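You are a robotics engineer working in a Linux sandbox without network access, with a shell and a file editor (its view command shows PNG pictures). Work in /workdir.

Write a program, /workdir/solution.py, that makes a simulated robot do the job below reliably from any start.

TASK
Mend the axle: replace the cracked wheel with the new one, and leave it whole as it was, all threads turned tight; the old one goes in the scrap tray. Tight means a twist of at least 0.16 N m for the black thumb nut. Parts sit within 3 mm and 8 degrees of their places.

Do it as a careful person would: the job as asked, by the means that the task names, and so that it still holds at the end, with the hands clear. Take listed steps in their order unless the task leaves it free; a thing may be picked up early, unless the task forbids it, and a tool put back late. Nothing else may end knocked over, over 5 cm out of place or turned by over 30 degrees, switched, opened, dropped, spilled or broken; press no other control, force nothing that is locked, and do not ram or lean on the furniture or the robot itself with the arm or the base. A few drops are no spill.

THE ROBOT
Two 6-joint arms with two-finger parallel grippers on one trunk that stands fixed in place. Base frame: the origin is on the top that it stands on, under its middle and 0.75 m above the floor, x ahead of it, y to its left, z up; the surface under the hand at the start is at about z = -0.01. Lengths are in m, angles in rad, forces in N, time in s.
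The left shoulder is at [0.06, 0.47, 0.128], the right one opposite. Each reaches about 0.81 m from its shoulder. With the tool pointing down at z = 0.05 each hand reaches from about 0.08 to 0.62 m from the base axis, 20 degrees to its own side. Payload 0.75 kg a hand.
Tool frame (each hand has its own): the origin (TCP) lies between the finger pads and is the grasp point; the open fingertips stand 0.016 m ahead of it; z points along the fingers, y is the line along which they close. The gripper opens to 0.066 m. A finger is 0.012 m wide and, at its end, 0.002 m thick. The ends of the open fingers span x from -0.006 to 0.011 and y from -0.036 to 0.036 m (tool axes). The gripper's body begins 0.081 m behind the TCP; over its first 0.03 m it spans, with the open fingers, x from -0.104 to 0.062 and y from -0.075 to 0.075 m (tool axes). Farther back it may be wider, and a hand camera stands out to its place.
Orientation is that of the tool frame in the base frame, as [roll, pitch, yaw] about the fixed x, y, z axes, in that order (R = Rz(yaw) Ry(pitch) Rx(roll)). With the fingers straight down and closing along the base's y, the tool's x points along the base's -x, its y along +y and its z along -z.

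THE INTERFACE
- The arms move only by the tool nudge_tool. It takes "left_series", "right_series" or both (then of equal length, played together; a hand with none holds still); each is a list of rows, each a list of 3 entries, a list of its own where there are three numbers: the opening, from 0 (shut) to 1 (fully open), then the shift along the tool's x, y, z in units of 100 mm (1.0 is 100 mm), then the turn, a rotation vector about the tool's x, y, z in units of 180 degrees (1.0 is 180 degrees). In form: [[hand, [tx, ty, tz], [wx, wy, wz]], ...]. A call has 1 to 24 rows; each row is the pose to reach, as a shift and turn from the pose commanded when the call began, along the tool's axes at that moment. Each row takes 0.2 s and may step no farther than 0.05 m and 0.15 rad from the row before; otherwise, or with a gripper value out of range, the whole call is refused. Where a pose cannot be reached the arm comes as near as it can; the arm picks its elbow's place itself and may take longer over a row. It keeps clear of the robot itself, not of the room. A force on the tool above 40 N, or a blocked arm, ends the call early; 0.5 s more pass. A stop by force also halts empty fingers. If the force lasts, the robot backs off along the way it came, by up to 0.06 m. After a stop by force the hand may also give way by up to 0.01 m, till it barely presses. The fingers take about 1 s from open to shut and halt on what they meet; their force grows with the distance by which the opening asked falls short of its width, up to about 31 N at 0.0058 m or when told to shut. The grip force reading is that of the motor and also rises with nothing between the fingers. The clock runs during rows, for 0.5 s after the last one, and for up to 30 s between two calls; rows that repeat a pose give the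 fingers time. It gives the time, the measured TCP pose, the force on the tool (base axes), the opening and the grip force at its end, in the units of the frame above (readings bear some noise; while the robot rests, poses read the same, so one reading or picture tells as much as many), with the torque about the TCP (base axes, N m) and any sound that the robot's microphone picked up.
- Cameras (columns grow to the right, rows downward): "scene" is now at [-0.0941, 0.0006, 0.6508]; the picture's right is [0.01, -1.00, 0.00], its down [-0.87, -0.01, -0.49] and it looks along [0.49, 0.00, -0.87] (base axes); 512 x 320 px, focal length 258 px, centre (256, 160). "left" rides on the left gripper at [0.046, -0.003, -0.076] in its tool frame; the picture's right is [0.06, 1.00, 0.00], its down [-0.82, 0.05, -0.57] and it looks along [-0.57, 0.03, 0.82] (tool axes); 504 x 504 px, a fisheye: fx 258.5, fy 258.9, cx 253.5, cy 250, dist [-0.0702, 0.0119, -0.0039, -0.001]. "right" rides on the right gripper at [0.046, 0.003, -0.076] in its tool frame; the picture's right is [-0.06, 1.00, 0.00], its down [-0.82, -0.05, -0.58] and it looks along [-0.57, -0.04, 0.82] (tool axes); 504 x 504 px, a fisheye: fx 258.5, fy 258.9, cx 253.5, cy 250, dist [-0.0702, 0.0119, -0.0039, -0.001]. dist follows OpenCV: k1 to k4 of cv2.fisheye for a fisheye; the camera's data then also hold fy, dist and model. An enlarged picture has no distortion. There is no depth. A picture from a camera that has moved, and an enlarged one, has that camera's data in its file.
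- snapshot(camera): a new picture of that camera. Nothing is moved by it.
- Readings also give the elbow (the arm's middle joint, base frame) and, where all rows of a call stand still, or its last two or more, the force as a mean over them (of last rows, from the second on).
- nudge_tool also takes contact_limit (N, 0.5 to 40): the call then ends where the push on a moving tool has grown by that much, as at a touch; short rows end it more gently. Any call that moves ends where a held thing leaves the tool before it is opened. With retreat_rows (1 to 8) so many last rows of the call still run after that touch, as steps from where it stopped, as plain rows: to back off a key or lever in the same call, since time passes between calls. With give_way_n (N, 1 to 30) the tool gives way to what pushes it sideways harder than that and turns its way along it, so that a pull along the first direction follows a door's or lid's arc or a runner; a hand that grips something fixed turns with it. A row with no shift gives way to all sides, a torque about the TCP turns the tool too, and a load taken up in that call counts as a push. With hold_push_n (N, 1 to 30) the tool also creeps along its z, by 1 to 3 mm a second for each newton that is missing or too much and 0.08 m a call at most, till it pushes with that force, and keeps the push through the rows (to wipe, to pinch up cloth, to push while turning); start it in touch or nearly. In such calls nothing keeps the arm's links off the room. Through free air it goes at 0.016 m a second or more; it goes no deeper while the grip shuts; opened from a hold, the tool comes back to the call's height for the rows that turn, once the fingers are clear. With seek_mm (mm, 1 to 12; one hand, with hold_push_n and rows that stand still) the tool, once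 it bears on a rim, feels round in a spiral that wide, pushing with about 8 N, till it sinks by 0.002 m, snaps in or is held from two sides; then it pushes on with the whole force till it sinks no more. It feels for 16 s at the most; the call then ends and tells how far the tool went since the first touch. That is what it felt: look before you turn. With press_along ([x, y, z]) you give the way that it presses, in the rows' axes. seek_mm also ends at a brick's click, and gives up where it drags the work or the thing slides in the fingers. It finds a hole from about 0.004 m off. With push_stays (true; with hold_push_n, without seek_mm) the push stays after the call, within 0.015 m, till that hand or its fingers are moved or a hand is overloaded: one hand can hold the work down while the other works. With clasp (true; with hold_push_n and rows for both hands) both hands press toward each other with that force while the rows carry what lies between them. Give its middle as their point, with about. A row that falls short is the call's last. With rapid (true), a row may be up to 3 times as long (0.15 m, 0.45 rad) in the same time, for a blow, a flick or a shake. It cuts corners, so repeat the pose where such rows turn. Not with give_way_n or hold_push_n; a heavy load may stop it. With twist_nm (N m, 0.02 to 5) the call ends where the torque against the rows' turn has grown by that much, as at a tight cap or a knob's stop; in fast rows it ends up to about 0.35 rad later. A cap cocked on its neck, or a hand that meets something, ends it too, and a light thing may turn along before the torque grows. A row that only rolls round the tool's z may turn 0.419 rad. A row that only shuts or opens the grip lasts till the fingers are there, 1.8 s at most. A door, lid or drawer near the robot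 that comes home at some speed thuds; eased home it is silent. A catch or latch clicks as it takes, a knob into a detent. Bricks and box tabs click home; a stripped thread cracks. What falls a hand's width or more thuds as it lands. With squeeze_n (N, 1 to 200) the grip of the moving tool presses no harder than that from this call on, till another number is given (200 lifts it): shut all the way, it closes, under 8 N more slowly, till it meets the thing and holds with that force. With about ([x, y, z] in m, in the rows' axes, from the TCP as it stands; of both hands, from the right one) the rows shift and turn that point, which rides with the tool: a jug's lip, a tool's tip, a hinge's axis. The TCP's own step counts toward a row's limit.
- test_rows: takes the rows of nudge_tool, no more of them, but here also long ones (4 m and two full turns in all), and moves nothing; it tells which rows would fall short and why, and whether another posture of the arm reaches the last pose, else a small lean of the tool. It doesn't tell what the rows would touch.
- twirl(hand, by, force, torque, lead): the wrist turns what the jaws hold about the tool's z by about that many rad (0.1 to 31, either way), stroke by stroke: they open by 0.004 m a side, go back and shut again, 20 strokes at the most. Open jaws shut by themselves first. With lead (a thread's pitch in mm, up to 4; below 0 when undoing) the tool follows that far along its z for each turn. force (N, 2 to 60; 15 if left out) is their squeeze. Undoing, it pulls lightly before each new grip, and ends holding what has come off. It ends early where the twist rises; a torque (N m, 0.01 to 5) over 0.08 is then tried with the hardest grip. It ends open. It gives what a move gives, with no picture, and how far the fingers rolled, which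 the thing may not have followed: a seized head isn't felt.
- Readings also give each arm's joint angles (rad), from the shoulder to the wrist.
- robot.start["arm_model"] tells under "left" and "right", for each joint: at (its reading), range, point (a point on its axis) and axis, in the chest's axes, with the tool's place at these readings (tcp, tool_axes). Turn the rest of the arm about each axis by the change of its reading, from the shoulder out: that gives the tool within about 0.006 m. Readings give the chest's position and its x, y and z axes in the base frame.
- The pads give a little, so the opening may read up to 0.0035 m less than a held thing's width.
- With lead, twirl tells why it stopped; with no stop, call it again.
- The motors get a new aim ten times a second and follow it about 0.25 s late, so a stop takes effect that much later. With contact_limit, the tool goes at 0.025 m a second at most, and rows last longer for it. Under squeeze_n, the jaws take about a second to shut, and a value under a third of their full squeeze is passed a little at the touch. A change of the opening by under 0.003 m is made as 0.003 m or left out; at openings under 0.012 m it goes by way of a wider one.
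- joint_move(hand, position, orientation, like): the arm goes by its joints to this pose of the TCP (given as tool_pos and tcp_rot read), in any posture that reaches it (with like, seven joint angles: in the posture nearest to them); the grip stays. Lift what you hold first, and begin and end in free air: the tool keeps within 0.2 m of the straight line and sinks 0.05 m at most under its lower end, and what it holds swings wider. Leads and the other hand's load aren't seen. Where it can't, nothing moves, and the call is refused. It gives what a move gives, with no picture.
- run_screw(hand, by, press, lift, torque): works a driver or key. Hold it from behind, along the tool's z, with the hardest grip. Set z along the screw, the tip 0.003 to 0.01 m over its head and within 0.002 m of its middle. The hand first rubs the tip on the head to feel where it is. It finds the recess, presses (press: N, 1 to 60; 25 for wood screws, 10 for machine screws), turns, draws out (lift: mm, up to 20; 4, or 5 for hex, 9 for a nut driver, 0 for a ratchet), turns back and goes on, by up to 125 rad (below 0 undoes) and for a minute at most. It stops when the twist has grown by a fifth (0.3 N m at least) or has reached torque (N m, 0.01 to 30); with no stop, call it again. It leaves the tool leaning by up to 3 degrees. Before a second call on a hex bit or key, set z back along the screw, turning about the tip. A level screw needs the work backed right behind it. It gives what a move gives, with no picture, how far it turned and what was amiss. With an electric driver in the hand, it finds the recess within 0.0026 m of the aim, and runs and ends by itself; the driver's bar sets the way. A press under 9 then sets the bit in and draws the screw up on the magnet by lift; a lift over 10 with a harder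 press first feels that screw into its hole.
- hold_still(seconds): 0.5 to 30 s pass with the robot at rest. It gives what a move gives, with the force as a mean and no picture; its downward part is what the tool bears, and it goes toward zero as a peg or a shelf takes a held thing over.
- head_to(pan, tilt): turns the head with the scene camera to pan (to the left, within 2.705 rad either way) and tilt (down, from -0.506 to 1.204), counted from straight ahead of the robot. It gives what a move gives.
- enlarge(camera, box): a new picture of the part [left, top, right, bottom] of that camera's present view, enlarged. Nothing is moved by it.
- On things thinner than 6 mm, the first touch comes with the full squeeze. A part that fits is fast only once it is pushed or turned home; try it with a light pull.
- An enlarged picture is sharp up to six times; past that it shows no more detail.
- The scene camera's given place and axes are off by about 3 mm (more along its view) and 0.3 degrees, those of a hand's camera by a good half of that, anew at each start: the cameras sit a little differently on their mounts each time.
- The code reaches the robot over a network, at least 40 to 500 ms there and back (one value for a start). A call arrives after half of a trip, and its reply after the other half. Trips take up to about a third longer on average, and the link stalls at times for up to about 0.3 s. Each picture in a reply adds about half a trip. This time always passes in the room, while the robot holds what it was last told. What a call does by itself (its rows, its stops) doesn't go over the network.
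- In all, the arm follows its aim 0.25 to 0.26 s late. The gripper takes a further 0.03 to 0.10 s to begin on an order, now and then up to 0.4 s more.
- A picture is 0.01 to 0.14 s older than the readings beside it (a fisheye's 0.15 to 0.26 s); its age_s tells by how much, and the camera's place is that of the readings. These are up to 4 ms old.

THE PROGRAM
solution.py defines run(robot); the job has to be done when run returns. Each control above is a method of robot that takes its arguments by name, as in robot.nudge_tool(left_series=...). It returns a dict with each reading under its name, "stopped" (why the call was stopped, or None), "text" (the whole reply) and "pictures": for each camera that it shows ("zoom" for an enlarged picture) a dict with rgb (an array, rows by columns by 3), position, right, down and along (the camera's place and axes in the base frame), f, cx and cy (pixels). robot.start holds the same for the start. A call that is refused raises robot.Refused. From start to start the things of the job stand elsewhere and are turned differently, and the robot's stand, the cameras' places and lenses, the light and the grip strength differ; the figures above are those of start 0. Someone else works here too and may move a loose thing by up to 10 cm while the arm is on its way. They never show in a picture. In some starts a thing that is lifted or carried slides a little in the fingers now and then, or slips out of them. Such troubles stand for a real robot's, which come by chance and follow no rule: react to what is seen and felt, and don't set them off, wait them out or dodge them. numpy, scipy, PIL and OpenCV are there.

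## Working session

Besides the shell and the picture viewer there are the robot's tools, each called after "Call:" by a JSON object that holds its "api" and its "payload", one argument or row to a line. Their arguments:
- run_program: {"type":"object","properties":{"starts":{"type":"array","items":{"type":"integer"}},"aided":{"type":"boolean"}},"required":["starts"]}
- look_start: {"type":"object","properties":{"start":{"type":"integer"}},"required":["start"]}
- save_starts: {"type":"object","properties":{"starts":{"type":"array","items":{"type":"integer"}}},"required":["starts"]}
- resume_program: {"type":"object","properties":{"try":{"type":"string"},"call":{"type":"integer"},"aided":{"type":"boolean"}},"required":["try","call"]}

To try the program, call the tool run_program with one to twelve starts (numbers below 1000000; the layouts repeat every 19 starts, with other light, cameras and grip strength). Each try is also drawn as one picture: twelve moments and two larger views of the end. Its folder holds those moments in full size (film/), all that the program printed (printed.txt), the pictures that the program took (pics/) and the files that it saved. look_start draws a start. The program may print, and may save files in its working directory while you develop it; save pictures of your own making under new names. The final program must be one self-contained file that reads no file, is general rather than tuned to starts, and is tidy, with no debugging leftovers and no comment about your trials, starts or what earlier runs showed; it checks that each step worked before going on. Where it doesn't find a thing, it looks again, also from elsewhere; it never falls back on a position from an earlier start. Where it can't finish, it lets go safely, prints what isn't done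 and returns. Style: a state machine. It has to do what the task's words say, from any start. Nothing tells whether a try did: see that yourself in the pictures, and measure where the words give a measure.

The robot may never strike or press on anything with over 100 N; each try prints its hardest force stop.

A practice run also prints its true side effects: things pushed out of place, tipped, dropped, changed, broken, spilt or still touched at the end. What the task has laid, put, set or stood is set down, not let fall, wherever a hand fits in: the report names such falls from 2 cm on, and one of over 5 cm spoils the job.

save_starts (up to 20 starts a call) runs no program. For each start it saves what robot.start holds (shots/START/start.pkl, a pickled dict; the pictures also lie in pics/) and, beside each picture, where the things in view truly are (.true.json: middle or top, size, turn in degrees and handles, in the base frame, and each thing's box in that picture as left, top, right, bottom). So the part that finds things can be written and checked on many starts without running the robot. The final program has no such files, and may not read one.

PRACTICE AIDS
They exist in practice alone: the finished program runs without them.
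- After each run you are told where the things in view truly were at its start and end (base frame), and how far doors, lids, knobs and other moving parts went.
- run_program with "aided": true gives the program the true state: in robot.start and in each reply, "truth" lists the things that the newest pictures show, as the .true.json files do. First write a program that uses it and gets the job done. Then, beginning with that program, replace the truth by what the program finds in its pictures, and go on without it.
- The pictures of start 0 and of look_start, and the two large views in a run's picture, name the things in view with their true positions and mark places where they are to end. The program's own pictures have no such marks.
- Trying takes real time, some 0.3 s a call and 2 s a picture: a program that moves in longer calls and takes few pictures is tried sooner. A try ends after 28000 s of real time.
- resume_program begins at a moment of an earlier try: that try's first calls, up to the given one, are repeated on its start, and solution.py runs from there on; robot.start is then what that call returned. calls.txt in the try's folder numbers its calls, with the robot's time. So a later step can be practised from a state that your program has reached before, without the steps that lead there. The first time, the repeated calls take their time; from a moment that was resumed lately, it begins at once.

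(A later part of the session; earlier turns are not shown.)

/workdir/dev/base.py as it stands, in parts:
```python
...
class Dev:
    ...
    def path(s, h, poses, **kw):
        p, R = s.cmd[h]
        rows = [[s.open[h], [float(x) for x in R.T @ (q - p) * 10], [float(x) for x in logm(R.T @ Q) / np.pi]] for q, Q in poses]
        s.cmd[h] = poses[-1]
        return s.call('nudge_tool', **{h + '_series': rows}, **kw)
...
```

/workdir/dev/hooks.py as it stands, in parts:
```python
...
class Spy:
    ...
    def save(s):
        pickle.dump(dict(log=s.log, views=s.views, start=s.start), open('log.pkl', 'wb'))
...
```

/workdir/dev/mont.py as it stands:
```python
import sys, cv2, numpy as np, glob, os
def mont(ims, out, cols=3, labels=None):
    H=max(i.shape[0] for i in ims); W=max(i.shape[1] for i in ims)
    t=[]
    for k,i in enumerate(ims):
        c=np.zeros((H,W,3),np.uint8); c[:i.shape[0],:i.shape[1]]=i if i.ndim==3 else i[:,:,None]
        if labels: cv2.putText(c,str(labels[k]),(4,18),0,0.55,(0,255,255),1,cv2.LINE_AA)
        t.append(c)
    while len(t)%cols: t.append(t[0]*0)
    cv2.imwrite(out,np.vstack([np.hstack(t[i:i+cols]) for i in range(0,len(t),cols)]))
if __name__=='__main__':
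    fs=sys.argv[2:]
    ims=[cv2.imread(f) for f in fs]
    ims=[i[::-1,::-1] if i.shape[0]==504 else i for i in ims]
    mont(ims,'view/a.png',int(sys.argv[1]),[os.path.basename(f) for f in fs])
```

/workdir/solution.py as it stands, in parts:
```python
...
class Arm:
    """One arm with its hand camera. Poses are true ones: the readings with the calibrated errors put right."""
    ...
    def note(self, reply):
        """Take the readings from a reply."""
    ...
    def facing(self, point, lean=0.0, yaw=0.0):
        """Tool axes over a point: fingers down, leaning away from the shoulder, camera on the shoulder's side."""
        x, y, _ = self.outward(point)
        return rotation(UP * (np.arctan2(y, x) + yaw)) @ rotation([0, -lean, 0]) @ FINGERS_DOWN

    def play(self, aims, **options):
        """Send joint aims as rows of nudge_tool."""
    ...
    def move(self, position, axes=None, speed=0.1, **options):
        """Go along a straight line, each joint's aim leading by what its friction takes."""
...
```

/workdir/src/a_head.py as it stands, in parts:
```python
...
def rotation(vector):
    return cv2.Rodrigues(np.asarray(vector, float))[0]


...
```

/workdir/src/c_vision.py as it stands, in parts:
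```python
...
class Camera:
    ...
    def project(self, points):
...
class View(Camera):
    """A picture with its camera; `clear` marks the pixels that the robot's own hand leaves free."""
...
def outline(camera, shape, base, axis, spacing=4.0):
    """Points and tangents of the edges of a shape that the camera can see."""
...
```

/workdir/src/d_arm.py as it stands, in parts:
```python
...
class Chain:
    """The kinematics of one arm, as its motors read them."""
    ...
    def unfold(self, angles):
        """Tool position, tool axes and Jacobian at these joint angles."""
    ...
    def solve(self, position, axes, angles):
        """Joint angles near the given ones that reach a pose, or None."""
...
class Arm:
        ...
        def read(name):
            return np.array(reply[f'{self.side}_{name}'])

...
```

```bash
cd /workdir; head -50 $(ls -d runs/* | tail -1)/printed.txt | cut -c1-900
```

```text
left [-8.25 -7.91  5.69] [1.87 1.74] 0.71 605.1
left [ 1.81  0.37 -0.72] [0.32 0.73] 0.66 333.0
left [ 0.3  -1.05 -0.23] [0.03 0.08] 0.65 367.9
left [ 0.16  0.25 -0.28] [ 0.18 -0.26] 0.75 688.4
left [-0.37 -2.06  0.07] [-0.12  0.03] 0.68 644.5
left [0.51 0.14 1.01] [ 0.08 -0.15] 0.69 536.1
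left [ 0.46 -0.19 -1.05] [-0.24  0.49] 0.79 286.0
[281.9    3.42  61.9 ] [ 0.21 -0.6  -0.02 -2.74  1.8   3.02 -0.07 -0.2   1.47] [ 1.31  0.   -0.04] [-0.16 -0.13 -0.01]
[19]  t=42.0 p=[268.25 403.84 260.41] F=[ 3.  -2.4  2.1] M=[-0.02 -0.05  0.05] w=65.9 gf=0.0
[22]  t=44.0 p=[268.32 404.22 260.3 ] F=[ 1.5 -1.1  1.7] M=[ 0.05 -0.03  0.06] w=40.0 gf=0.1
[25]  t=46.0 p=[267.91 404.92 260.32] F=[2.4 0.  2.7] M=[-0.08 -0.04 -0.04] w=20.0 gf=0.2
[28]  t=47.8 p=[268.33 404.73 260.02] F=[ 3.7 -0.7  2.1] M=[-0.04 -0.04  0.09] w=0.0 gf=25.5
right [-4.35  0.01 -9.04] [-1.01 -0.24] 0.72 599.6
right [ 0.59  3.14 -0.21] [ 0.29 -0.63] 0.68 348.3
right [ 0.17 -0.78  0.51] [ 0.03 -0.16] 0.67 326.2
right [-0.09  0.86  0.95] [0.14 0.15] 0.74 687.8
right [-1.35 -4.67 -0.1 ] [-1.13 -2.55] 0.34 643.6
right [0.39 0.53 1.5 ] [-0.06  0.14] 0.72 528.8
right [0.28 0.77 0.09] [-0.08 -0.38] 0.77 172.8
[270.82  -2.4   60.14] [ 0.33 -0.86  0.29  0.16  1.74  2.54 -0.46 -0.42  0.76] [-0.72  1.48 -0.87] [-0.15 -0.11 -0.  ]
[48]  t=88.2 p=[ 268.25 -403.27  259.39] F=[-0.1  0.1 -0.8] M=[ 0.06 -0.07  0.  ] w=65.9 gf=0.1
[51]  t=90.2 p=[ 268.35 -403.37  259.4 ] F=[0.9 1.  1.5] M=[ 0.01  0.08 -0.04] w=40.0 gf=0.1
[54]  t=92.1 p=[ 268.55 -403.57  259.4 ] F=[1.8 1.1 0.5] M=[-0.01  0.07 -0.05] w=20.0 gf=0.0
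[57]  t=93.9 p=[ 268.65 -403.67  259.4 ] F=[1.2 1.2 0.6] M=[-0.01  0.1  -0.03] w=0.0 gf=25.4
STATE {'axle': [0.27082284712656757, -0.0023980784819822806, 0.06014179053629211], 'left': [0.02789098647432964, -0.006141179171662589, -0.0015340059510223019, -0.047838316513939265, 0.0285744567275968, 0.05270244411443338, -0.00551374369937484, 0.0018921847699377291, 0.026172396747339358, 0.0013280434416856374, 4.303543896315051e-06, 0.0005276123406462693, -0.0028340546249120595, -0.0022763569047560737, -0.00022537713896653941], 'right': [0.005830283958258505, -0.014984147311886459, 0.0050992460993319515, 0.002876567118546287, 0.030375551995797702, 0.04424679911093778, -0.00803383094679931, -0.007249941207884583, 0.013220329004292068, -0.0007244827863890441, 0.0014799734300762312, -0.0008699017414623777, -0.0026970643301766875, -0.0018482712152306253, -8.240789485226602e-05]} 60
[61] settle t=101.2 p=[273.1   -5.74 189.55] miss=[ 2.28 -3.34 -5.6 ] F=[ -4.  -11.1  -3.1] M=[-0.04  0.   -0.08] w=65.6 gf=0.0
[62] settle t=102.0 p=[271.25  -2.35 195.41] miss=[0.43 0.05 0.27] F=[-2.6 -5.7 -3.9] M=[-0.07  0.01 -0.1 ] w=65.6 gf=0.0
[63] settle t=102.8 p=[270.55  -2.16 195.51] miss=[-0.27  0.24  0.37] F=[-2.4 -5.2 -2.5] M=[-0.08  0.01 -0.05] w=65.6 gf=0.0
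[64] settle t=103.6 p=[269.95  -1.46 195.61] miss=[-0.87  0.94  0.47] F=[-1.8 -4.7 -2.3] M=[-0.06  0.   -0.11] w=65.6 gf=0.0
[65] settle t=104.5 p=[270.94   0.84 195.59] miss=[0.12 3.24 0.45] F=[3.8 9.2 3.6] M=[-0.06  0.03 -0.03] w=65.6 gf=0.1
[66] settle t=105.3 p=[270.19  -1.88 190.21] miss=[-0.63  0.52 -4.93] F=[ 4.2 11.4  3.3] M=[-0.06  0.07 -0.06] w=65.6 gf=0.0
right [-0.79 -1.7   0.31] [-0.11 -0.19] 0.76 397.4
[68] settle t=106.4 p=[270.3   -2.03 173.85] miss=[-0.53  0.36 -1.29] F=[ 5.7 11.7  2.1] M=[-0.05  0.01 -0.01] w=65.6 gf=0.0
[69] settle t=107.2 p=[271.78  -2.95 175.48] miss=[ 0.96 -0.56  0.34] F=[ 6.1 11.6  2.3] M=[-0.04  0.07  0.1 ] w=65.6 gf=0.0
[70] settle t=108.0 p=[271.08  -2.66 175.26] miss=[ 0.26 -0.26  0.12] F=[3.5 8.7 0.8] M=[-0.03 -0.01  0.04] w=65.6 gf=0.1
[71] settle t=108.8 p=[269.88  -2.67 175.56] miss=[-0.94 -0.27  0.42] F=[1.3 3.  1.1] M=[ 0.   -0.06  0.07] w=65.6 gf=0.0
[72] settle t=109.7 p=[269.89  -4.16 175.07] miss=[-0.93 -1.76 -0.07] F=[-2.8 -5.4 -1.9] M=[ 0.06 -0.02  0.02] w=65.6 gf=0.1
[73] settle t=110.5 p=[270.57  -2.8  177.98] miss=[-0.26 -0.4   2.83] F=[-5.2 -9.1 -3. ] M=[ 0.06 -0.03 -0.08] w=65.6 gf=0.0
right [-0.37 -1.01  0.6 ] [-0.16 -0.17] 0.75 407.0
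[75] settle t=111.7 p=[271.78   0.3  157.79] miss=[0.96 2.7  1.15] F=[3.5 9.1 2.2] M=[-0.06  0.01 -0.08] w=65.6 gf=0.1
[76] settle t=112.6 p=[271.13  -2.94 153.9 ] miss=[ 0.3  -0.54 -2.74] F=[ 1.2  4.7 -0.7] M=[ 0.07  0.05 -0.03] w=65.6 gf=0.0
[77] settle t=113.4 p=[271.11  -2.66 155.18] miss=[ 0.29 -0.26 -1.46] F=[2.8 7.6 0.5] M=[-0.06 -0.03 -0.06] w=65.6 gf=0.1
[78] settle t=114.2 p=[270.31  -4.29 156.78] miss=[-0.51 -1.89  0.14] F=[-1.2 -2.7 -2.9] M=[ 0.06 -0.01  0.03] w=65.6 gf=0.1
[79] settle t=115.0 p=[271.29  -1.11 157.94] miss=[0.46 1.29 1.3 ] F=[3.  5.9 0.2] M=[-0.07  0.01  0.03] w=65.6 gf=0.0
[80] settle t=115.9 p=[270.    -3.31 157.87] miss=[-0.82 -0.91  1.23] F=[-2.  -5.3 -1.2] M=[ 0.02 -0.04  0.04] w=65.6 gf=0.0
right [-0.7  -1.05  0.98] [-0.06 -0.13] 0.73 426.9
[82] shut t=117.9 p=[270.    -3.41 157.87] miss=[-0.82 -1.01  1.22] F=[-1.7 -4.6 -0.8] M=[ 0.05 -0.02  0.03] w=15.7 gf=33.1
    truth blue axle cap ([0.28, -0.003, 0.142], -92.0, 0)
[84] pull t=118.9 p=[270.    -3.41 157.97] miss=[-0.82 -1.01 -1.68] F=[-3.8 -8.4 -4.5] M=[ 0.09 -0.09  0.04] w=15.7 gf=33.0
[85] pull t=119.7 p=[270.01  -3.3  157.94] miss=[-0.82 -0.9  -4.7 ] F=[-5.1 -9.4 -8.3] M=[ 0.21 -0.14  0.05] w=15.7 gf=32.9
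```

```bash
cd /workdir && cat > dev/ana.py <<'EOF'
import sys; sys.path.insert(0,'/workdir/dev')
import pickle, glob, numpy as np, cv2
from mont import mont
src=''.join(open(f).read() for f in sorted(glob.glob('/workdir/src/*.py')))
exec(compile(src,'core','exec'))
np.set_printoptions(precision=2, suppress=True, linewidth=200)
def load(run): return pickle.load(open(sorted(glob.glob(f'/workdir/runs/{run}/log.pkl'))[-1],'rb'))
def up(p): return np.ascontiguousarray((p['rgb'] if isinstance(p,dict) else p)[::-1,::-1,::-1]).astype(np.uint8)
def mkview(v): return View(v['pic'],v['pos'],v['axes'])
def draw(view, items, scale=1, rgb=None):
    im = cv2.resize(np.clip(view.image if rgb is None else rgb,0,255).astype(np.uint8), None, fx=scale, fy=scale, interpolation=cv2.INTER_CUBIC)
    c,_=cv2.findContours(cv2.resize((view.clear<0.5).astype(np.uint8),None,fx=scale,fy=scale),cv2.RETR_LIST,cv2.CHAIN_APPROX_SIMPLE); cv2.drawContours(im,c,-1,(255,0,255),1)
    for shape, base, axis in items:
        P,T,F = outline(view, shape, base, axis, 7)
        for u in (view.project(P) + .5) * scale - .5:
            if np.abs(u).max() < 5000: cv2.circle(im, tuple(np.round(u * 16).astype(int)), 8, (0, 255, 0), -1, cv2.LINE_AA, 4)
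    return up(im)
def rd(rep,h): return np.array(rep[h+'_tool_pos']), Rotation.from_euler('xyz',rep[h+'_tcp_rot']).as_matrix()
EOF
cat > /tmp/a.py <<'EOF'
exec(open('dev/ana.py').read())
np.set_printoptions(precision=1, suppress=True, linewidth=200, formatter={'float':lambda x:'%5.1f'%x})
D=load('007*'); h='right'; K=Chain(D['start'],h); p,R=rd(D['start'],h); pq=None
for n,name,kw,rep in D['log']:
    if h+'_series' not in kw: continue
    r=kw[h+'_series'][-1]; p=p+R@np.array(r[1])*0.1; R=R@rotation(np.array(r[2])*np.pi)
    q=np.array(rep[h+'_joint angles'])[K.JOINTS]; qm=K.solve(*rd(rep,h),q); qc=K.solve(p,R,q)
    Jm=K.unfold(q)[2]
    if pq is not None and n>60: print(n,'dqc',(qc-pq[0])[[0,1,2,4]]*1e3,'dqm',(qm-pq[1])[[0,1,2,4]]*1e3,'draw',(q-pq[2])[[0,1,2,4]]*1e3,'err',(qm-qc)[[0,1,2,4]]*1e3,'e',(rd(rep,h)[0]-p)*1e3,'tau',(Jm[:3].T@rep[h+'_ft_force'])[[1,2,4]])
    pq=(qc,qm,q)
EOF
python3 /tmp/a.py
```

```text
61 dqc [850.2 1069.6 -1102.5  59.7] dqm [862.8 1063.1 -1097.4  62.9] draw [862.0 1063.0 -1096.0  63.0] err [ -3.7  -7.9  11.8  -0.3] e [  1.7  -3.2   0.6] tau [  1.0   2.8   2.3]
62 dqc [ -2.2 -15.1 -12.7  -3.0] dqm [ -0.1   0.1 -20.2   3.5] draw [  0.0   0.0 -22.0   5.0] err [ -1.6   7.3   4.3   6.3] e [  1.8  -2.4  -5.1] tau [  1.7   2.1   1.3]
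63 dqc [ -1.8  -3.6   7.3  -5.4] dqm [ -0.2  -0.3   0.2   0.3] draw [  0.0   0.0   0.0   0.0] err [  0.1  10.6  -2.7  12.0] e [  1.2  -2.0  -4.8] tau [  1.0   1.6   1.2]
64 dqc [ -1.4  -3.3   6.9  -5.7] dqm [ -0.4   0.3  -0.8  -1.2] draw [  0.0   0.0   0.0  -2.0] err [  1.0  14.1 -10.5  16.4] e [  0.0  -0.9  -4.3] tau [  0.9   1.4   1.0]
65 dqc [ -0.5  -3.5   7.7  -4.5] dqm [  0.6   0.5  -0.7 -11.9] draw [  0.0   0.0   0.0 -12.0] err [  2.1  18.1 -18.9   9.0] e [  0.1   2.3  -3.8] tau [ -1.3  -2.6  -2.0]
66 dqc [ -2.0  -3.9   8.3   7.5] dqm [ -0.1  -5.2  27.0  -8.0] draw [  0.0  -4.0  26.0  -7.0] err [  3.9  16.9  -0.1  -6.4] e [ -1.1   3.0  -8.7] tau [ -1.1  -2.9  -2.4]
68 dqc [ -0.9 -14.8  80.3 -65.7] dqm [ -0.2  -3.2  60.6 -49.4] draw [  0.0  -3.0  61.0 -49.0] err [  4.6  28.5 -19.9   9.9] e [ -1.5   3.6  -8.9] tau [ -0.6  -2.9  -2.6]
69 dqc [ -0.7 -10.1  12.9 -13.0] dqm [ -0.8 -10.9  13.2 -12.7] draw [  0.0 -12.0  14.0 -14.0] err [  4.5  27.7 -19.6  10.2] e [ -0.5   3.1  -8.5] tau [ -0.7  -3.0  -2.6]
70 dqc [  0.2   1.1   0.0  -0.4] dqm [ -0.1  -3.0   5.9  -5.7] draw [  0.0  -4.0   7.0  -7.0] err [  4.2  23.6 -13.7   4.9] e [ -0.3   2.8  -8.1] tau [ -0.1  -1.9  -1.9]
71 dqc [  0.4  13.8  -5.8   5.1] dqm [  0.2  -1.2   1.0   1.4] draw [  0.0   0.0   0.0   2.0] err [  3.9   8.6  -6.9   1.2] e [ -1.3   2.1  -2.4] tau [ -0.4  -0.9  -0.7]
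72 dqc [  0.1   4.8  -6.8   3.8] dqm [  0.5  -0.2   1.9   5.1] draw [  0.0   0.0   2.0   7.0] err [  4.3   3.7   1.8   2.5] e [ -2.3   0.3  -2.5] tau [  0.8   1.6   1.2]
73 dqc [ -0.6   5.0  -8.8  -2.7] dqm [ -0.2   4.1 -16.7   7.6] draw [  0.0   4.0 -18.0   7.0] err [  4.7   2.8  -6.1  12.8] e [ -2.7  -0.3   0.4] tau [  1.1   2.7   2.1]
75 dqc [ -0.2 -17.4  78.1 -74.2] dqm [  0.2   0.5  66.7 -76.2] draw [  0.0   1.0  65.0 -75.0] err [  5.1  20.6 -17.5  10.8] e [ -1.6   2.6  -5.5] tau [ -0.9  -2.5  -2.0]
76 dqc [ -0.4  -5.1  12.5   3.1] dqm [ -0.4  -2.7  17.5  -0.9] draw [  0.0  -3.0  21.0  -2.0] err [  5.0  23.0 -12.5   6.8] e [ -1.2   2.3  -8.2] tau [  0.4  -0.7  -1.0]
77 dqc [  0.0  -2.6  -5.9   2.4] dqm [ -0.3  -3.3   1.5  -3.1] draw [  0.0  -2.0   0.0  -3.0] err [  4.7  22.3  -5.1   1.3] e [ -1.0   1.9 -10.0] tau [ -0.1  -1.7  -1.6]
78 dqc [  0.4   1.4  -6.2   5.5] dqm [ -0.1  -1.7  -2.4  11.2] draw [  0.0  -3.0  -2.0  10.0] err [  4.2  19.2  -1.4   7.0] e [ -1.5  -0.0  -9.5] tau [  1.4   1.5   0.6]
79 dqc [  0.7   8.9  -3.9  -5.6] dqm [  0.5  -2.1  -0.2 -16.7] draw [  0.0   0.0  -4.0 -14.0] err [  4.0   8.2   2.4  -4.0] e [ -1.0   1.1  -5.0] tau [  0.0  -1.4  -1.3]
80 dqc [ -0.1   4.7  -3.6  11.0] dqm [ -0.0   1.3  -2.0  14.8] draw [  0.0   0.0   2.0  12.0] err [  4.0   4.7   3.9  -0.2] e [ -1.8   0.2  -3.7] tau [  0.5   1.5   1.1]
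82 dqc [ -0.0   0.0  -0.0   0.0] dqm [ -0.1  -0.4   0.7  -0.3] draw [  0.0   0.0  -2.0   0.0] err [  4.0   4.3   4.7  -0.5] e [ -1.8   0.1  -3.7] tau [  0.3   1.2   1.0]
84 dqc [  0.0   4.3 -13.2   9.5] dqm [  0.0   0.0  -0.3   0.3] draw [  0.0   0.0   0.0   2.0] err [  3.9   0.0  17.5  -9.7] e [ -2.5  -0.5  -5.3] tau [  2.1   3.2   1.9]
85 dqc [  0.0   5.2 -24.5  17.2] dqm [  0.3  11.8 -20.1  20.3] draw [  0.0  10.0 -19.0  19.0] err [  4.2   6.7  21.9  -6.6] e [ -3.3  -1.4 -10.1] tau [  4.1   4.5   2.1]
86 dqc [ -0.3 -14.0 -15.5  10.3] dqm [ -0.4   3.2 -27.5  22.2] draw [  0.0   4.0 -28.0  23.0] err [  4.0  23.8  10.0   5.3] e [ -2.8  -0.9 -15.5] tau [  1.8   2.1   1.1]
87 dqc [  0.2  -8.5   0.9  -4.5] dqm [  0.7  -7.6  -7.3  -4.1] draw [  0.0  -7.0  -8.0  -4.0] err [  4.4  24.7   1.7   5.7] e [ -2.0   0.4 -13.4] tau [  1.4   0.8  -0.0]
88 dqc [ -0.7   0.8 -10.1  13.7] dqm [  0.4  -2.2  -5.2   5.4] draw [  0.0  -4.0  -4.0   6.0] err [  5.6  21.7   6.6  -2.6] e [ -1.9   1.2 -13.3] tau [  1.9   1.1   0.0]
89 dqc [ -0.9  16.1 -12.5  16.4] dqm [ -0.4   1.6 -17.6  20.0] draw [  0.0   0.0 -14.0  17.0] err [  6.0   7.2   1.5   1.0] e [ -2.3   0.9  -4.2] tau [  1.9   2.4   1.3]
90 dqc [ -0.5   4.0 -12.5  10.5] dqm [ -0.3  -2.2  -2.9   6.1] draw [  0.0   0.0  -7.0   9.0] err [  6.2   1.0  11.1  -3.4] e [ -2.9   0.0  -3.9] tau [  1.3   2.3   1.6]
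91 dqc [ -0.2   8.0 -16.8  12.8] dqm [  0.1  -2.1 -10.0   7.1] draw [  0.0   0.0 -14.0   9.0] err [  6.5  -9.1  17.9  -9.0] e [ -3.2  -0.3  -0.6] tau [  1.6   3.1   2.3]
92 dqc [ -0.3  12.2 -20.5  17.2] dqm [ -0.4  17.9 -32.2  26.4] draw [  0.0  16.0 -28.0  24.0] err [  6.4  -3.4   6.1   0.1] e [ -3.3   0.2  -0.1] tau [  1.3   2.9   2.2]
93 dqc [  0.1 -12.9  -3.8   5.1] dqm [ -0.8   3.1 -18.5  16.2] draw [ -1.0   2.0 -15.0  14.0] err [  5.5  12.7  -8.6  11.2] e [ -2.1   0.8  -4.1] tau [  1.9   2.7   1.7]
```

```bash
cd /workdir && cat > dev/e5.py <<'EOF'
def run(robot):
    robot = Spy(robot)
    try:
        arms = {h: Arm(robot, h) for h in ('left', 'right')}
        a = arms['left']; p = np.array([0.27, 0.40 * a.sign, 0.26]); a.move(p, a.facing(p))
        a = arms['right']
        def step(t=(0, 0, 0), w=(0, 0, 0), n=1):
            a.note(robot.nudge_tool(right_series=[[1.0, [x / 100 for x in t], [x / 1000 / np.pi for x in w]]] * n))
        for p in [np.array([0.28, -0.003, 0.18]), np.array([0.22, -0.13, 0.18])]:
            a.move(p, a.facing(p))
            for ax in (0, 2, 1):
                for sg in ((1, -1) if ax == 0 else (-1, 1)):
                    for k in range(24):
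                        step(np.eye(3)[ax] * sg * 0.5)
            for sg in (1, -1):
                for k in range(24):
                    step(w=(0, sg * 1.0, 0))
    finally:
        robot.save()
EOF
cat src/[a-d]*.py dev/hooks.py dev/e5.py > solution.py
```

```text
(no output)
```

Call:
{"api": "run_program", "payload": {
  "starts": [13]
}}

```text
start 13: the program ran to its end; ended at 328 s after 387 calls; force stops 0; side effects: none; picture: runs/008_start13/film.png
truly, at the start (base frame, m): new wheel middle [0.255, 0.277, 0.014], turned -38.0 degrees; red dust shield middle [0.28, -0.003, 0.1], turned -92.0 degrees; black thumb nut middle [0.28, -0.003, 0.122], turned -92.0 degrees; blue axle cap middle [0.28, -0.003, 0.142], turned -92.0 degrees; cracked wheel middle [0.28, -0.003, 0.074], turned -92.0 degrees; scrap tray top [0.297, -0.301, -0.003], turned -70.0 degrees; scrap tray middle [0.297, -0.301, 0.009], turned -70.0 degrees; wheel leaflet middle [0.618, 0.074, 0.126], turned -78.0 degrees
truly, at the end (base frame, m): new wheel middle [0.255, 0.277, 0.014], turned -38.0 degrees; red dust shield middle [0.28, -0.003, 0.1], turned -92.0 degrees; steel spacer middle [0.28, -0.003, 0.109], turned -92.0 degrees; black thumb nut middle [0.28, -0.003, 0.122], turned -92.0 degrees; blue axle cap middle [0.28, -0.003, 0.142], turned -92.0 degrees; cracked wheel middle [0.28, -0.003, 0.074], turned -92.0 degrees; scrap tray top [0.297, -0.301, -0.003], turned -70.0 degrees; scrap tray middle [0.297, -0.301, 0.009], turned -70.0 degrees
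```

```bash
cd /workdir && cat >> dev/ana.py <<'EOF'
COL=[(0,0,220),(0,160,0),(220,0,0),(0,160,220),(200,0,200),(100,100,100)]
def plot(series,W=1500,H=240,grid=None,title=''):
    S=np.array(series,float); lo,hi=np.nanmin(S),np.nanmax(S); im=np.full((H,W,3),255,np.uint8)
    Y=lambda y:H-5-(y-lo)/(hi-lo+1e-9)*(H-10)
    if grid:
        for g in np.arange(np.ceil(lo/grid),hi/grid)*grid:
            cv2.line(im,(0,int(Y(g))),(W,int(Y(g))),(0,0,0) if abs(g)<1e-9 else (220,220,220)); cv2.putText(im,'%g'%g,(W-30,int(Y(g))),0,0.35,(0,0,0))
    for s,c in zip(S,COL):
        pts=np.c_[np.arange(len(s))*(W-35)/len(s)+3,Y(s)].astype(np.int32); cv2.polylines(im,[pts],False,c,1,cv2.LINE_AA)
        for q in pts: cv2.circle(im,tuple(int(x) for x in q),1,c,-1)
    cv2.putText(im,title,(5,12),0,0.45,(0,0,0)); im[-1]=0
    return im
EOF
cat > /tmp/a.py <<'EOF'
exec(open('dev/ana.py').read())
D=load('008*'); h='right'; K=Chain(D['start'],h); p,R=rd(D['start'],h); rows=[]
for n,name,kw,rep in D['log']:
    if h+'_series' not in kw: continue
    r=kw[h+'_series'][-1]; p=p+R@np.array(r[1])*0.1; R=R@rotation(np.array(r[2])*np.pi)
    q=np.array(rep[h+'_joint angles'])[K.JOINTS]; qm=K.solve(*rd(rep,h),q); qc=K.solve(p,R,q)
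    rows.append((qc,qm,q))
rows=np.array(rows)[:193]; rows=(rows-rows[0,0])*1e3
cv2.imwrite('view/a.png',np.vstack([plot([rows[:,0,j],rows[:,1,j]],grid=10,title=f'q{j} cmd red meas green') for j in (0,1,2,4)]))
EOF
python3 /tmp/a.py
```

```text
(no output)
```

View /workdir/view/a.png

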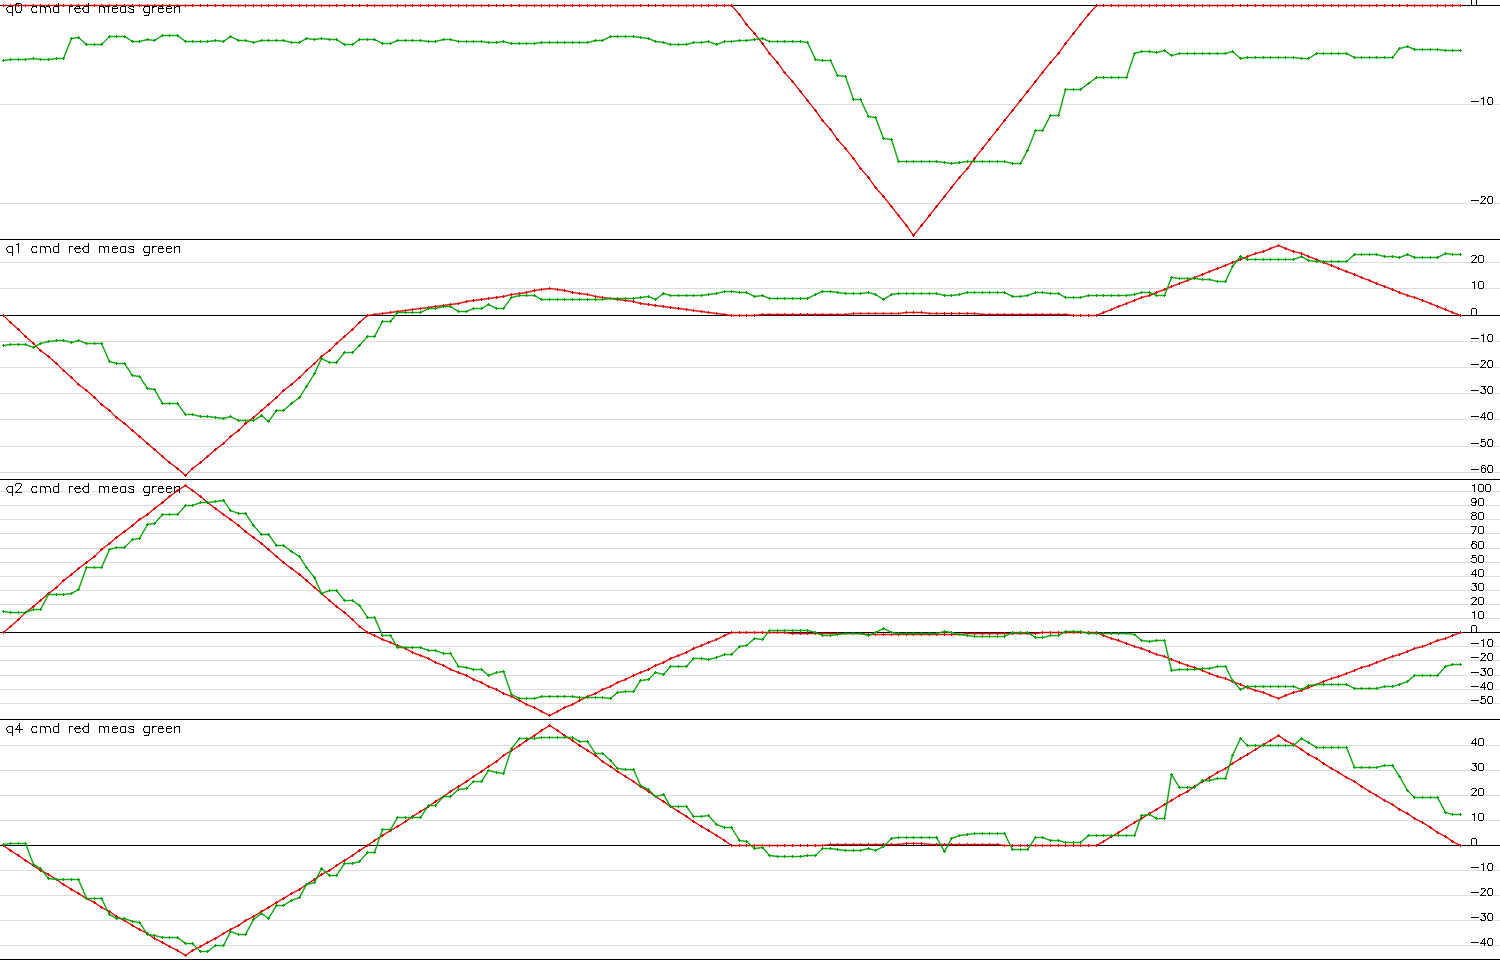

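```bash
cd /workdir && cat > /tmp/a.py <<'EOF'
exec(open('dev/ana.py').read())
np.set_printoptions(precision=1, suppress=True, linewidth=200, formatter={'float':lambda x:'%6.1f'%x})
D=load('008*'); h='right'; K=Chain(D['start'],h); p,R=rd(D['start'],h); rows=[]
for n,name,kw,rep in D['log']:
    if h+'_series' not in kw: continue
    r=kw[h+'_series'][-1]; p=p+R@np.array(r[1])*0.1; R=R@rotation(np.array(r[2])*np.pi)
    q=np.array(rep[h+'_joint angles'])[K.JOINTS]; qm=K.solve(*rd(rep,h),q)
    rows.append((p,R,qm,rep,q))
for i in list(range(10,22))+list(range(145,170)):
    p,R,qm,rep,q=rows[i]
    print(i,p*1e3,Rotation.from_matrix(R).as_euler('xyz')%(2*np.pi)*1e3,'|',rd(rep,h)[0]*1e3,np.array(rep[h+'_tcp_rot'])%(2*np.pi)*1e3,(q*1e3).astype(int),rep[h+'_ft_force'])
for seg in (rows[:193],rows[193:]):
  QM=np.array([r[2] for r in seg])
  for dp,dr in [(1e-6,1e-6),(1e-3,1e-6),(1e-3,1e-2),(1e-6,1e-2),(1e-3,np.radians(1)),(1e-3,np.radians(.5))]:
    QC=np.array([K.solve(np.round(p/dp)*dp,Rotation.from_euler('xyz',np.round(Rotation.from_matrix(R).as_euler('xyz')/dr)*dr).as_matrix(),qm) for p,R,qm,_,_ in seg])
    out=[]
    for j in (0,1,2,4):
        lo,hi=np.meshgrid(np.arange(-25,10)*1e-3,np.arange(-5,30)*1e-3); x=np.full(lo.shape,QM[0,j]); s=0
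        for c,m in zip(QC[:,j],QM[:,j]): x=np.clip(x,c+lo,c+hi); s=s+(x-m)**2
        k=np.unravel_index(s.argmin(),s.shape); out.append('[%3d %3d] %.1f'%(lo[k]*1e3,hi[k]*1e3,np.sqrt(s[k]/len(QM))*1e3))
    print(dp,round(dr,4),out)
EOF
python3 /tmp/a.py
```

```text
10 [ 276.4   -5.2  176.9] [3141.5 6280.0 4279.4] | [ 279.4   -4.3  172.7] [3145.2 6272.2 4265.2] [1131  599  871   -3 1682    7] [4.1, 8.7, 3.1]
11 [ 276.2   -5.7  176.9] [3141.5 6280.0 4279.4] | [ 279.3   -5.4  168.8] [3145.2 6266.2 4266.2] [1131  599  883   -3 1677    7] [5.5, 11.6, 2.8]
12 [ 276.0   -6.1  176.9] [3141.5 6280.0 4279.4] | [ 279.3   -5.4  168.8] [3145.2 6266.2 4266.2] [1131  599  883   -3 1677    7] [5.1, 10.6, 3.0]
13 [ 275.8   -6.6  176.9] [3141.5 6280.0 4279.4] | [ 279.3   -5.4  168.8] [3145.2 6266.2 4266.2] [1131  599  883   -3 1677    7] [5.6, 11.1, 2.6]
14 [ 275.6   -7.0  176.9] [3141.5 6280.0 4279.4] | [ 278.4   -6.4  168.4] [3145.2 6266.2 4266.2] [1131  593  895   -3 1670    7] [5.8, 10.6, 2.4]
15 [ 275.3   -7.5  176.9] [3141.5 6280.0 4279.4] | [ 278.4   -6.4  168.4] [3145.2 6267.2 4266.2] [1131  593  897   -3 1670    7] [4.7, 11.3, 1.5]
16 [ 275.1   -7.9  176.9] [3141.5 6280.0 4279.4] | [ 278.4   -6.4  168.4] [3145.2 6267.2 4266.2] [1131  593  897   -3 1670    7] [4.9, 10.3, 2.2]
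17 [ 274.9   -8.4  176.9] [3141.5 6280.0 4279.4] | [ 278.2   -7.4  169.1] [3145.2 6267.2 4266.2] [1131  588  902   -3 1669    7] [5.6, 11.1, 2.4]
18 [ 274.7   -8.8  176.9] [3141.5 6280.0 4279.4] | [ 278.2   -7.4  169.0] [3145.2 6267.2 4266.2] [1131  588  902   -3 1669    7] [5.7, 10.5, 2.4]
19 [ 274.5   -9.3  176.9] [3141.5 6280.0 4279.4] | [ 277.7   -8.2  168.6] [3145.2 6267.2 4266.2] [1131  583  913   -3 1663    7] [4.9, 10.7, 1.9]
20 [ 274.3   -9.7  176.9] [3141.5 6280.0 4279.4] | [ 277.7   -8.3  168.6] [3145.2 6267.2 4266.2] [1131  583  915   -3 1663    7] [4.9, 11.5, 2.1]
21 [ 274.1  -10.2  176.9] [3141.5 6280.0 4279.4] | [ 277.0   -9.2  169.4] [3145.2 6267.2 4266.2] [1131  576  920   -3 1662    7] [5.8, 10.8, 3.2]
145 [ 278.5   -0.7  176.9] [3141.5 6279.0 4279.4] | [ 282.4   -2.9  173.3] [3145.2 6269.2 4274.2] [1127  618  836   -3 1702   -7] [-0.9, -5.1, -2.0]
146 [ 278.5   -0.7  176.9] [3141.5 6278.0 4279.4] | [ 282.4   -2.9  173.3] [3145.2 6269.2 4274.2] [1127  618  836   -3 1702   -7] [-1.6, -4.6, -2.1]
147 [ 278.5   -0.7  176.9] [3141.5 6277.0 4279.4] | [ 282.4   -2.9  173.3] [3145.2 6269.2 4274.2] [1127  618  836   -3 1702   -7] [-0.4, -2.9, -1.1]
148 [ 278.5   -0.7  176.9] [3141.5 6276.0 4279.4] | [ 282.4   -2.9  173.3] [3145.2 6269.2 4274.2] [1127  618  836   -3 1702   -7] [-0.8, -2.1, -0.9]
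149 [ 278.5   -0.7  176.9] [3141.5 6275.0 4279.4] | [ 281.3   -2.3  173.2] [3145.2 6269.2 4274.2] [1131  618  836   -3 1702   -3] [-1.2, -4.4, -2.6]
150 [ 278.5   -0.7  176.9] [3141.5 6274.0 4279.4] | [ 280.9   -2.9  174.1] [3145.2 6265.2 4274.2] [1131  618  834   -3 1707   -3] [-2.7, -8.1, -4.1]
151 [ 278.5   -0.7  176.9] [3141.5 6273.0 4279.4] | [ 280.9   -2.9  174.2] [3145.2 6265.2 4274.2] [1131  618  833   -3 1709   -3] [-3.0, -7.4, -3.2]
152 [ 278.5   -0.7  176.9] [3141.5 6272.0 4279.4] | [ 281.0   -2.8  174.6] [3145.2 6267.2 4274.2] [1131  618  833   -3 1709   -3] [-4.1, -7.8, -3.2]
153 [ 278.5   -0.7  176.9] [3141.5 6271.0 4279.4] | [ 280.9   -2.8  174.7] [3145.2 6267.2 4274.2] [1131  618  831   -3 1709   -3] [-2.5, -7.0, -3.3]
154 [ 278.5   -0.7  176.9] [3141.5 6270.0 4279.4] | [ 280.9   -2.5  177.5] [3143.2 6264.2 4274.2] [1131  625  810   -3 1726   -3] [-1.0, -6.8, -1.9]
155 [ 278.5   -0.7  176.9] [3141.5 6269.0 4279.4] | [ 281.2   -1.6  177.5] [3143.2 6269.2 4274.2] [1131  625  810   -3 1721   -3] [-0.2, 0.5, -0.1]
156 [ 278.5   -0.7  176.9] [3141.5 6268.0 4279.4] | [ 281.2   -1.6  177.5] [3143.2 6269.2 4274.2] [1131  625  810   -3 1721   -3] [0.1, 0.0, 0.1]
157 [ 278.5   -0.7  176.9] [3141.5 6267.0 4279.4] | [ 281.2   -1.6  177.5] [3143.2 6269.2 4274.2] [1131  625  810   -3 1721   -3] [-0.3, 0.6, 0.9]
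158 [ 278.5   -0.7  176.9] [3141.5 6266.0 4279.4] | [ 280.9   -2.2  177.5] [3143.2 6266.2 4274.2] [1131  625  810   -2 1724   -3] [-2.1, -4.8, -1.8]
159 [ 278.5   -0.7  176.9] [3141.5 6265.0 4279.4] | [ 280.9   -2.2  177.5] [3143.2 6266.2 4274.2] [1131  625  810   -2 1724   -3] [-1.4, -4.5, -2.2]
160 [ 278.5   -0.7  176.9] [3141.5 6264.0 4279.4] | [ 280.7   -2.7  177.4] [3143.2 6264.2 4274.2] [1131  625  810   -2 1728   -3] [-4.4, -10.7, -3.7]
161 [ 278.5   -0.7  176.9] [3141.5 6263.0 4279.4] | [ 280.7   -2.7  177.4] [3143.2 6264.2 4274.2] [1131  625  810   -2 1728   -3] [-5.3, -10.3, -3.8]
162 [ 278.5   -0.7  176.9] [3141.5 6262.0 4279.4] | [ 280.6   -2.6  177.3] [3143.2 6259.2 4274.2] [1131  630  801   -2 1737   -3] [-4.5, -10.9, -2.9]
163 [ 278.5   -0.7  176.9] [3141.5 6261.0 4279.4] | [ 280.5   -2.7  177.3] [3141.0 6255.2 4274.2] [1131  632  798    0 1740   -3] [-3.0, -7.7, -2.8]
164 [ 278.5   -0.7  176.9] [3141.5 6260.0 4279.4] | [ 280.6   -2.5  177.3] [3141.2 6257.2 4274.2] [1131  632  798    0 1738   -3] [-0.6, -2.4, -0.1]
165 [ 278.5   -0.7  176.9] [3141.5 6259.0 4279.4] | [ 280.6   -2.5  177.3] [3141.2 6257.2 4274.2] [1131  632  798    0 1738   -3] [-1.3, -3.0, -0.4]
166 [ 278.5   -0.7  176.9] [3141.5 6258.0 4279.4] | [ 280.6   -2.5  177.3] [3141.2 6257.2 4274.2] [1131  632  798    0 1738   -3] [-1.5, -2.0, -0.1]
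167 [ 278.5   -0.7  176.9] [3141.5 6257.0 4279.4] | [ 280.6   -2.5  177.3] [3141.2 6257.2 4274.2] [1131  632  798    0 1738   -3] [0.1, -2.5, -0.2]
168 [ 278.5   -0.7  176.9] [3141.5 6256.0 4279.4] | [ 280.6   -2.5  177.3] [3141.2 6257.2 4274.2] [1131  632  798    0 1738   -3] [-0.3, -2.4, 0.6]
169 [ 278.5   -0.7  176.9] [3141.5 6257.0 4279.4] | [ 280.6   -2.5  177.3] [3141.2 6257.2 4274.2] [1131  632  798    0 1738   -3] [-0.5, -3.0, -0.6]
1e-06 0.0 ['[ -4   7] 1.0', '[ -4  22] 2.6', '[ -7   8] 6.3', '[ -1   3] 3.8']
0.001 0.0 ['[ -5   7] 0.8', '[ -2  23] 2.6', '[-10   5] 6.7', '[ -1   4] 4.2']
0.001 0.01 ['[ -4   7] 0.9', '[  0  26] 3.3', '[-15   1] 6.2', '[  3   9] 4.6']
1e-06 0.01 ['[ -4   8] 1.0', '[ -1  25] 3.8', '[-11   4] 6.1', '[  2   8] 4.5']
0.001 0.0175 ['[ -5   7] 0.8', '[ -1  26] 4.5', '[-15   2] 7.2', '[  3   9] 5.8']
0.001 0.0087 ['[ -5   7] 0.8', '[  1  26] 2.5', '[-15   1] 5.4', '[  3   9] 3.7']
1e-06 0.0 ['[ -4   7] 0.8', '[ -9   8] 2.2', '[ -3  13] 2.9', '[ -4   0] 2.2']
0.001 0.0 ['[ -3   7] 1.0', '[ -9   8] 2.0', '[ -3  13] 2.8', '[ -4   0] 2.3']
0.001 0.01 ['[ -3   7] 1.0', '[ -9   8] 2.8', '[ -5  15] 3.4', '[ -4   0] 2.8']
1e-06 0.01 ['[ -4   7] 0.8', '[ -8   8] 2.8', '[ -4  15] 3.4', '[ -4   0] 2.7']
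0.001 0.0175 ['[ -4   7] 1.0', '[ -6  13] 2.8', '[ -9  10] 2.6', '[  0   7] 5.1']
0.001 0.0087 ['[ -4   7] 1.0', '[-10   7] 1.8', '[ -2  15] 2.7', '[ -5  -1] 2.8']
```

```bash
cd /workdir && cat > dev/e5.py <<'EOF'
def run(robot):
    robot = Spy(robot)
    try:
        arms = {h: Arm(robot, h) for h in ('left', 'right')}
        a = arms['left']; p = np.array([0.27, 0.40 * a.sign, 0.26]); a.move(p, a.facing(p))
        a = arms['right']
        p = np.array([0.28, -0.003, 0.18]); a.move(p, a.facing(p))
        a.LEAD = np.ones(6)
        for wig in (0, 1):
            for j, s in ((4, 1.5e-3), (3, 1.5e-3), (2, 2e-3), (0, 1e-3)):
                for sg in (1, -1):
                    for k in range(16):
                        q = a.aim + np.eye(6)[j] * sg * s
                        a.play([q + np.eye(6)[5] * 0.03] * wig + [q])
    finally:
        robot.save()
EOF
cat src/[a-d]*.py dev/hooks.py dev/e5.py > solution.py
```

```text
(no output)
```

Call:
{"api": "run_program", "payload": {
  "starts": [13],
  "aided": true
}}

```text
start 13: the program ran to its end; ended at 248 s after 258 calls; force stops 0; side effects: none; picture: runs/009_start13/film.png
truly, at the start (base frame, m): new wheel middle [0.255, 0.277, 0.014], turned -38.0 degrees; red dust shield middle [0.28, -0.003, 0.1], turned -92.0 degrees; black thumb nut middle [0.28, -0.003, 0.122], turned -92.0 degrees; blue axle cap middle [0.28, -0.003, 0.142], turned -92.0 degrees; cracked wheel middle [0.28, -0.003, 0.074], turned -92.0 degrees; scrap tray top [0.297, -0.301, -0.003], turned -70.0 degrees; scrap tray middle [0.297, -0.301, 0.009], turned -70.0 degrees; wheel leaflet middle [0.618, 0.074, 0.126], turned -78.0 degrees
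truly, at the end (base frame, m): new wheel middle [0.255, 0.277, 0.014], turned -38.0 degrees; red dust shield middle [0.28, -0.003, 0.1], turned -92.0 degrees; black thumb nut middle [0.28, -0.003, 0.122], turned -92.0 degrees; blue axle cap middle [0.28, -0.003, 0.142], turned -92.0 degrees; cracked wheel middle [0.28, -0.003, 0.074], turned -92.0 degrees; scrap tray top [0.297, -0.301, -0.003], turned -70.0 degrees; scrap tray middle [0.297, -0.301, 0.009], turned -70.0 degrees; wheel leaflet middle [0.618, 0.074, 0.126], turned -78.0 degrees
```

```bash
cd /workdir && cat > /tmp/a.py <<'EOF'
exec(open('dev/ana.py').read())
D=load('009*'); h='right'; K=Chain(D['start'],h); p,R=rd(D['start'],h); rows=[]
for n,name,kw,rep in D['log']:
    if h+'_series' not in kw: continue
    r=kw[h+'_series'][-1]; p=p+R@np.array(r[1])*0.1; R=R@rotation(np.array(r[2])*np.pi)
    q=np.array(rep[h+'_joint angles'])[K.JOINTS]; qm=K.solve(*rd(rep,h),q); qc=K.solve(p,R,q)
    rows.append((qc,qm,q))
rows=np.array(rows); rows=(rows-rows[0,0])*1e3
cv2.imwrite('view/a.png',np.vstack([plot([rows[:,0,j],rows[:,2,j]],H=170,grid=10,title=f'q{j} cmd red meas green') for j in (0,1,2,3,4)]))
EOF
python3 /tmp/a.py
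```

```text
(no output)
```

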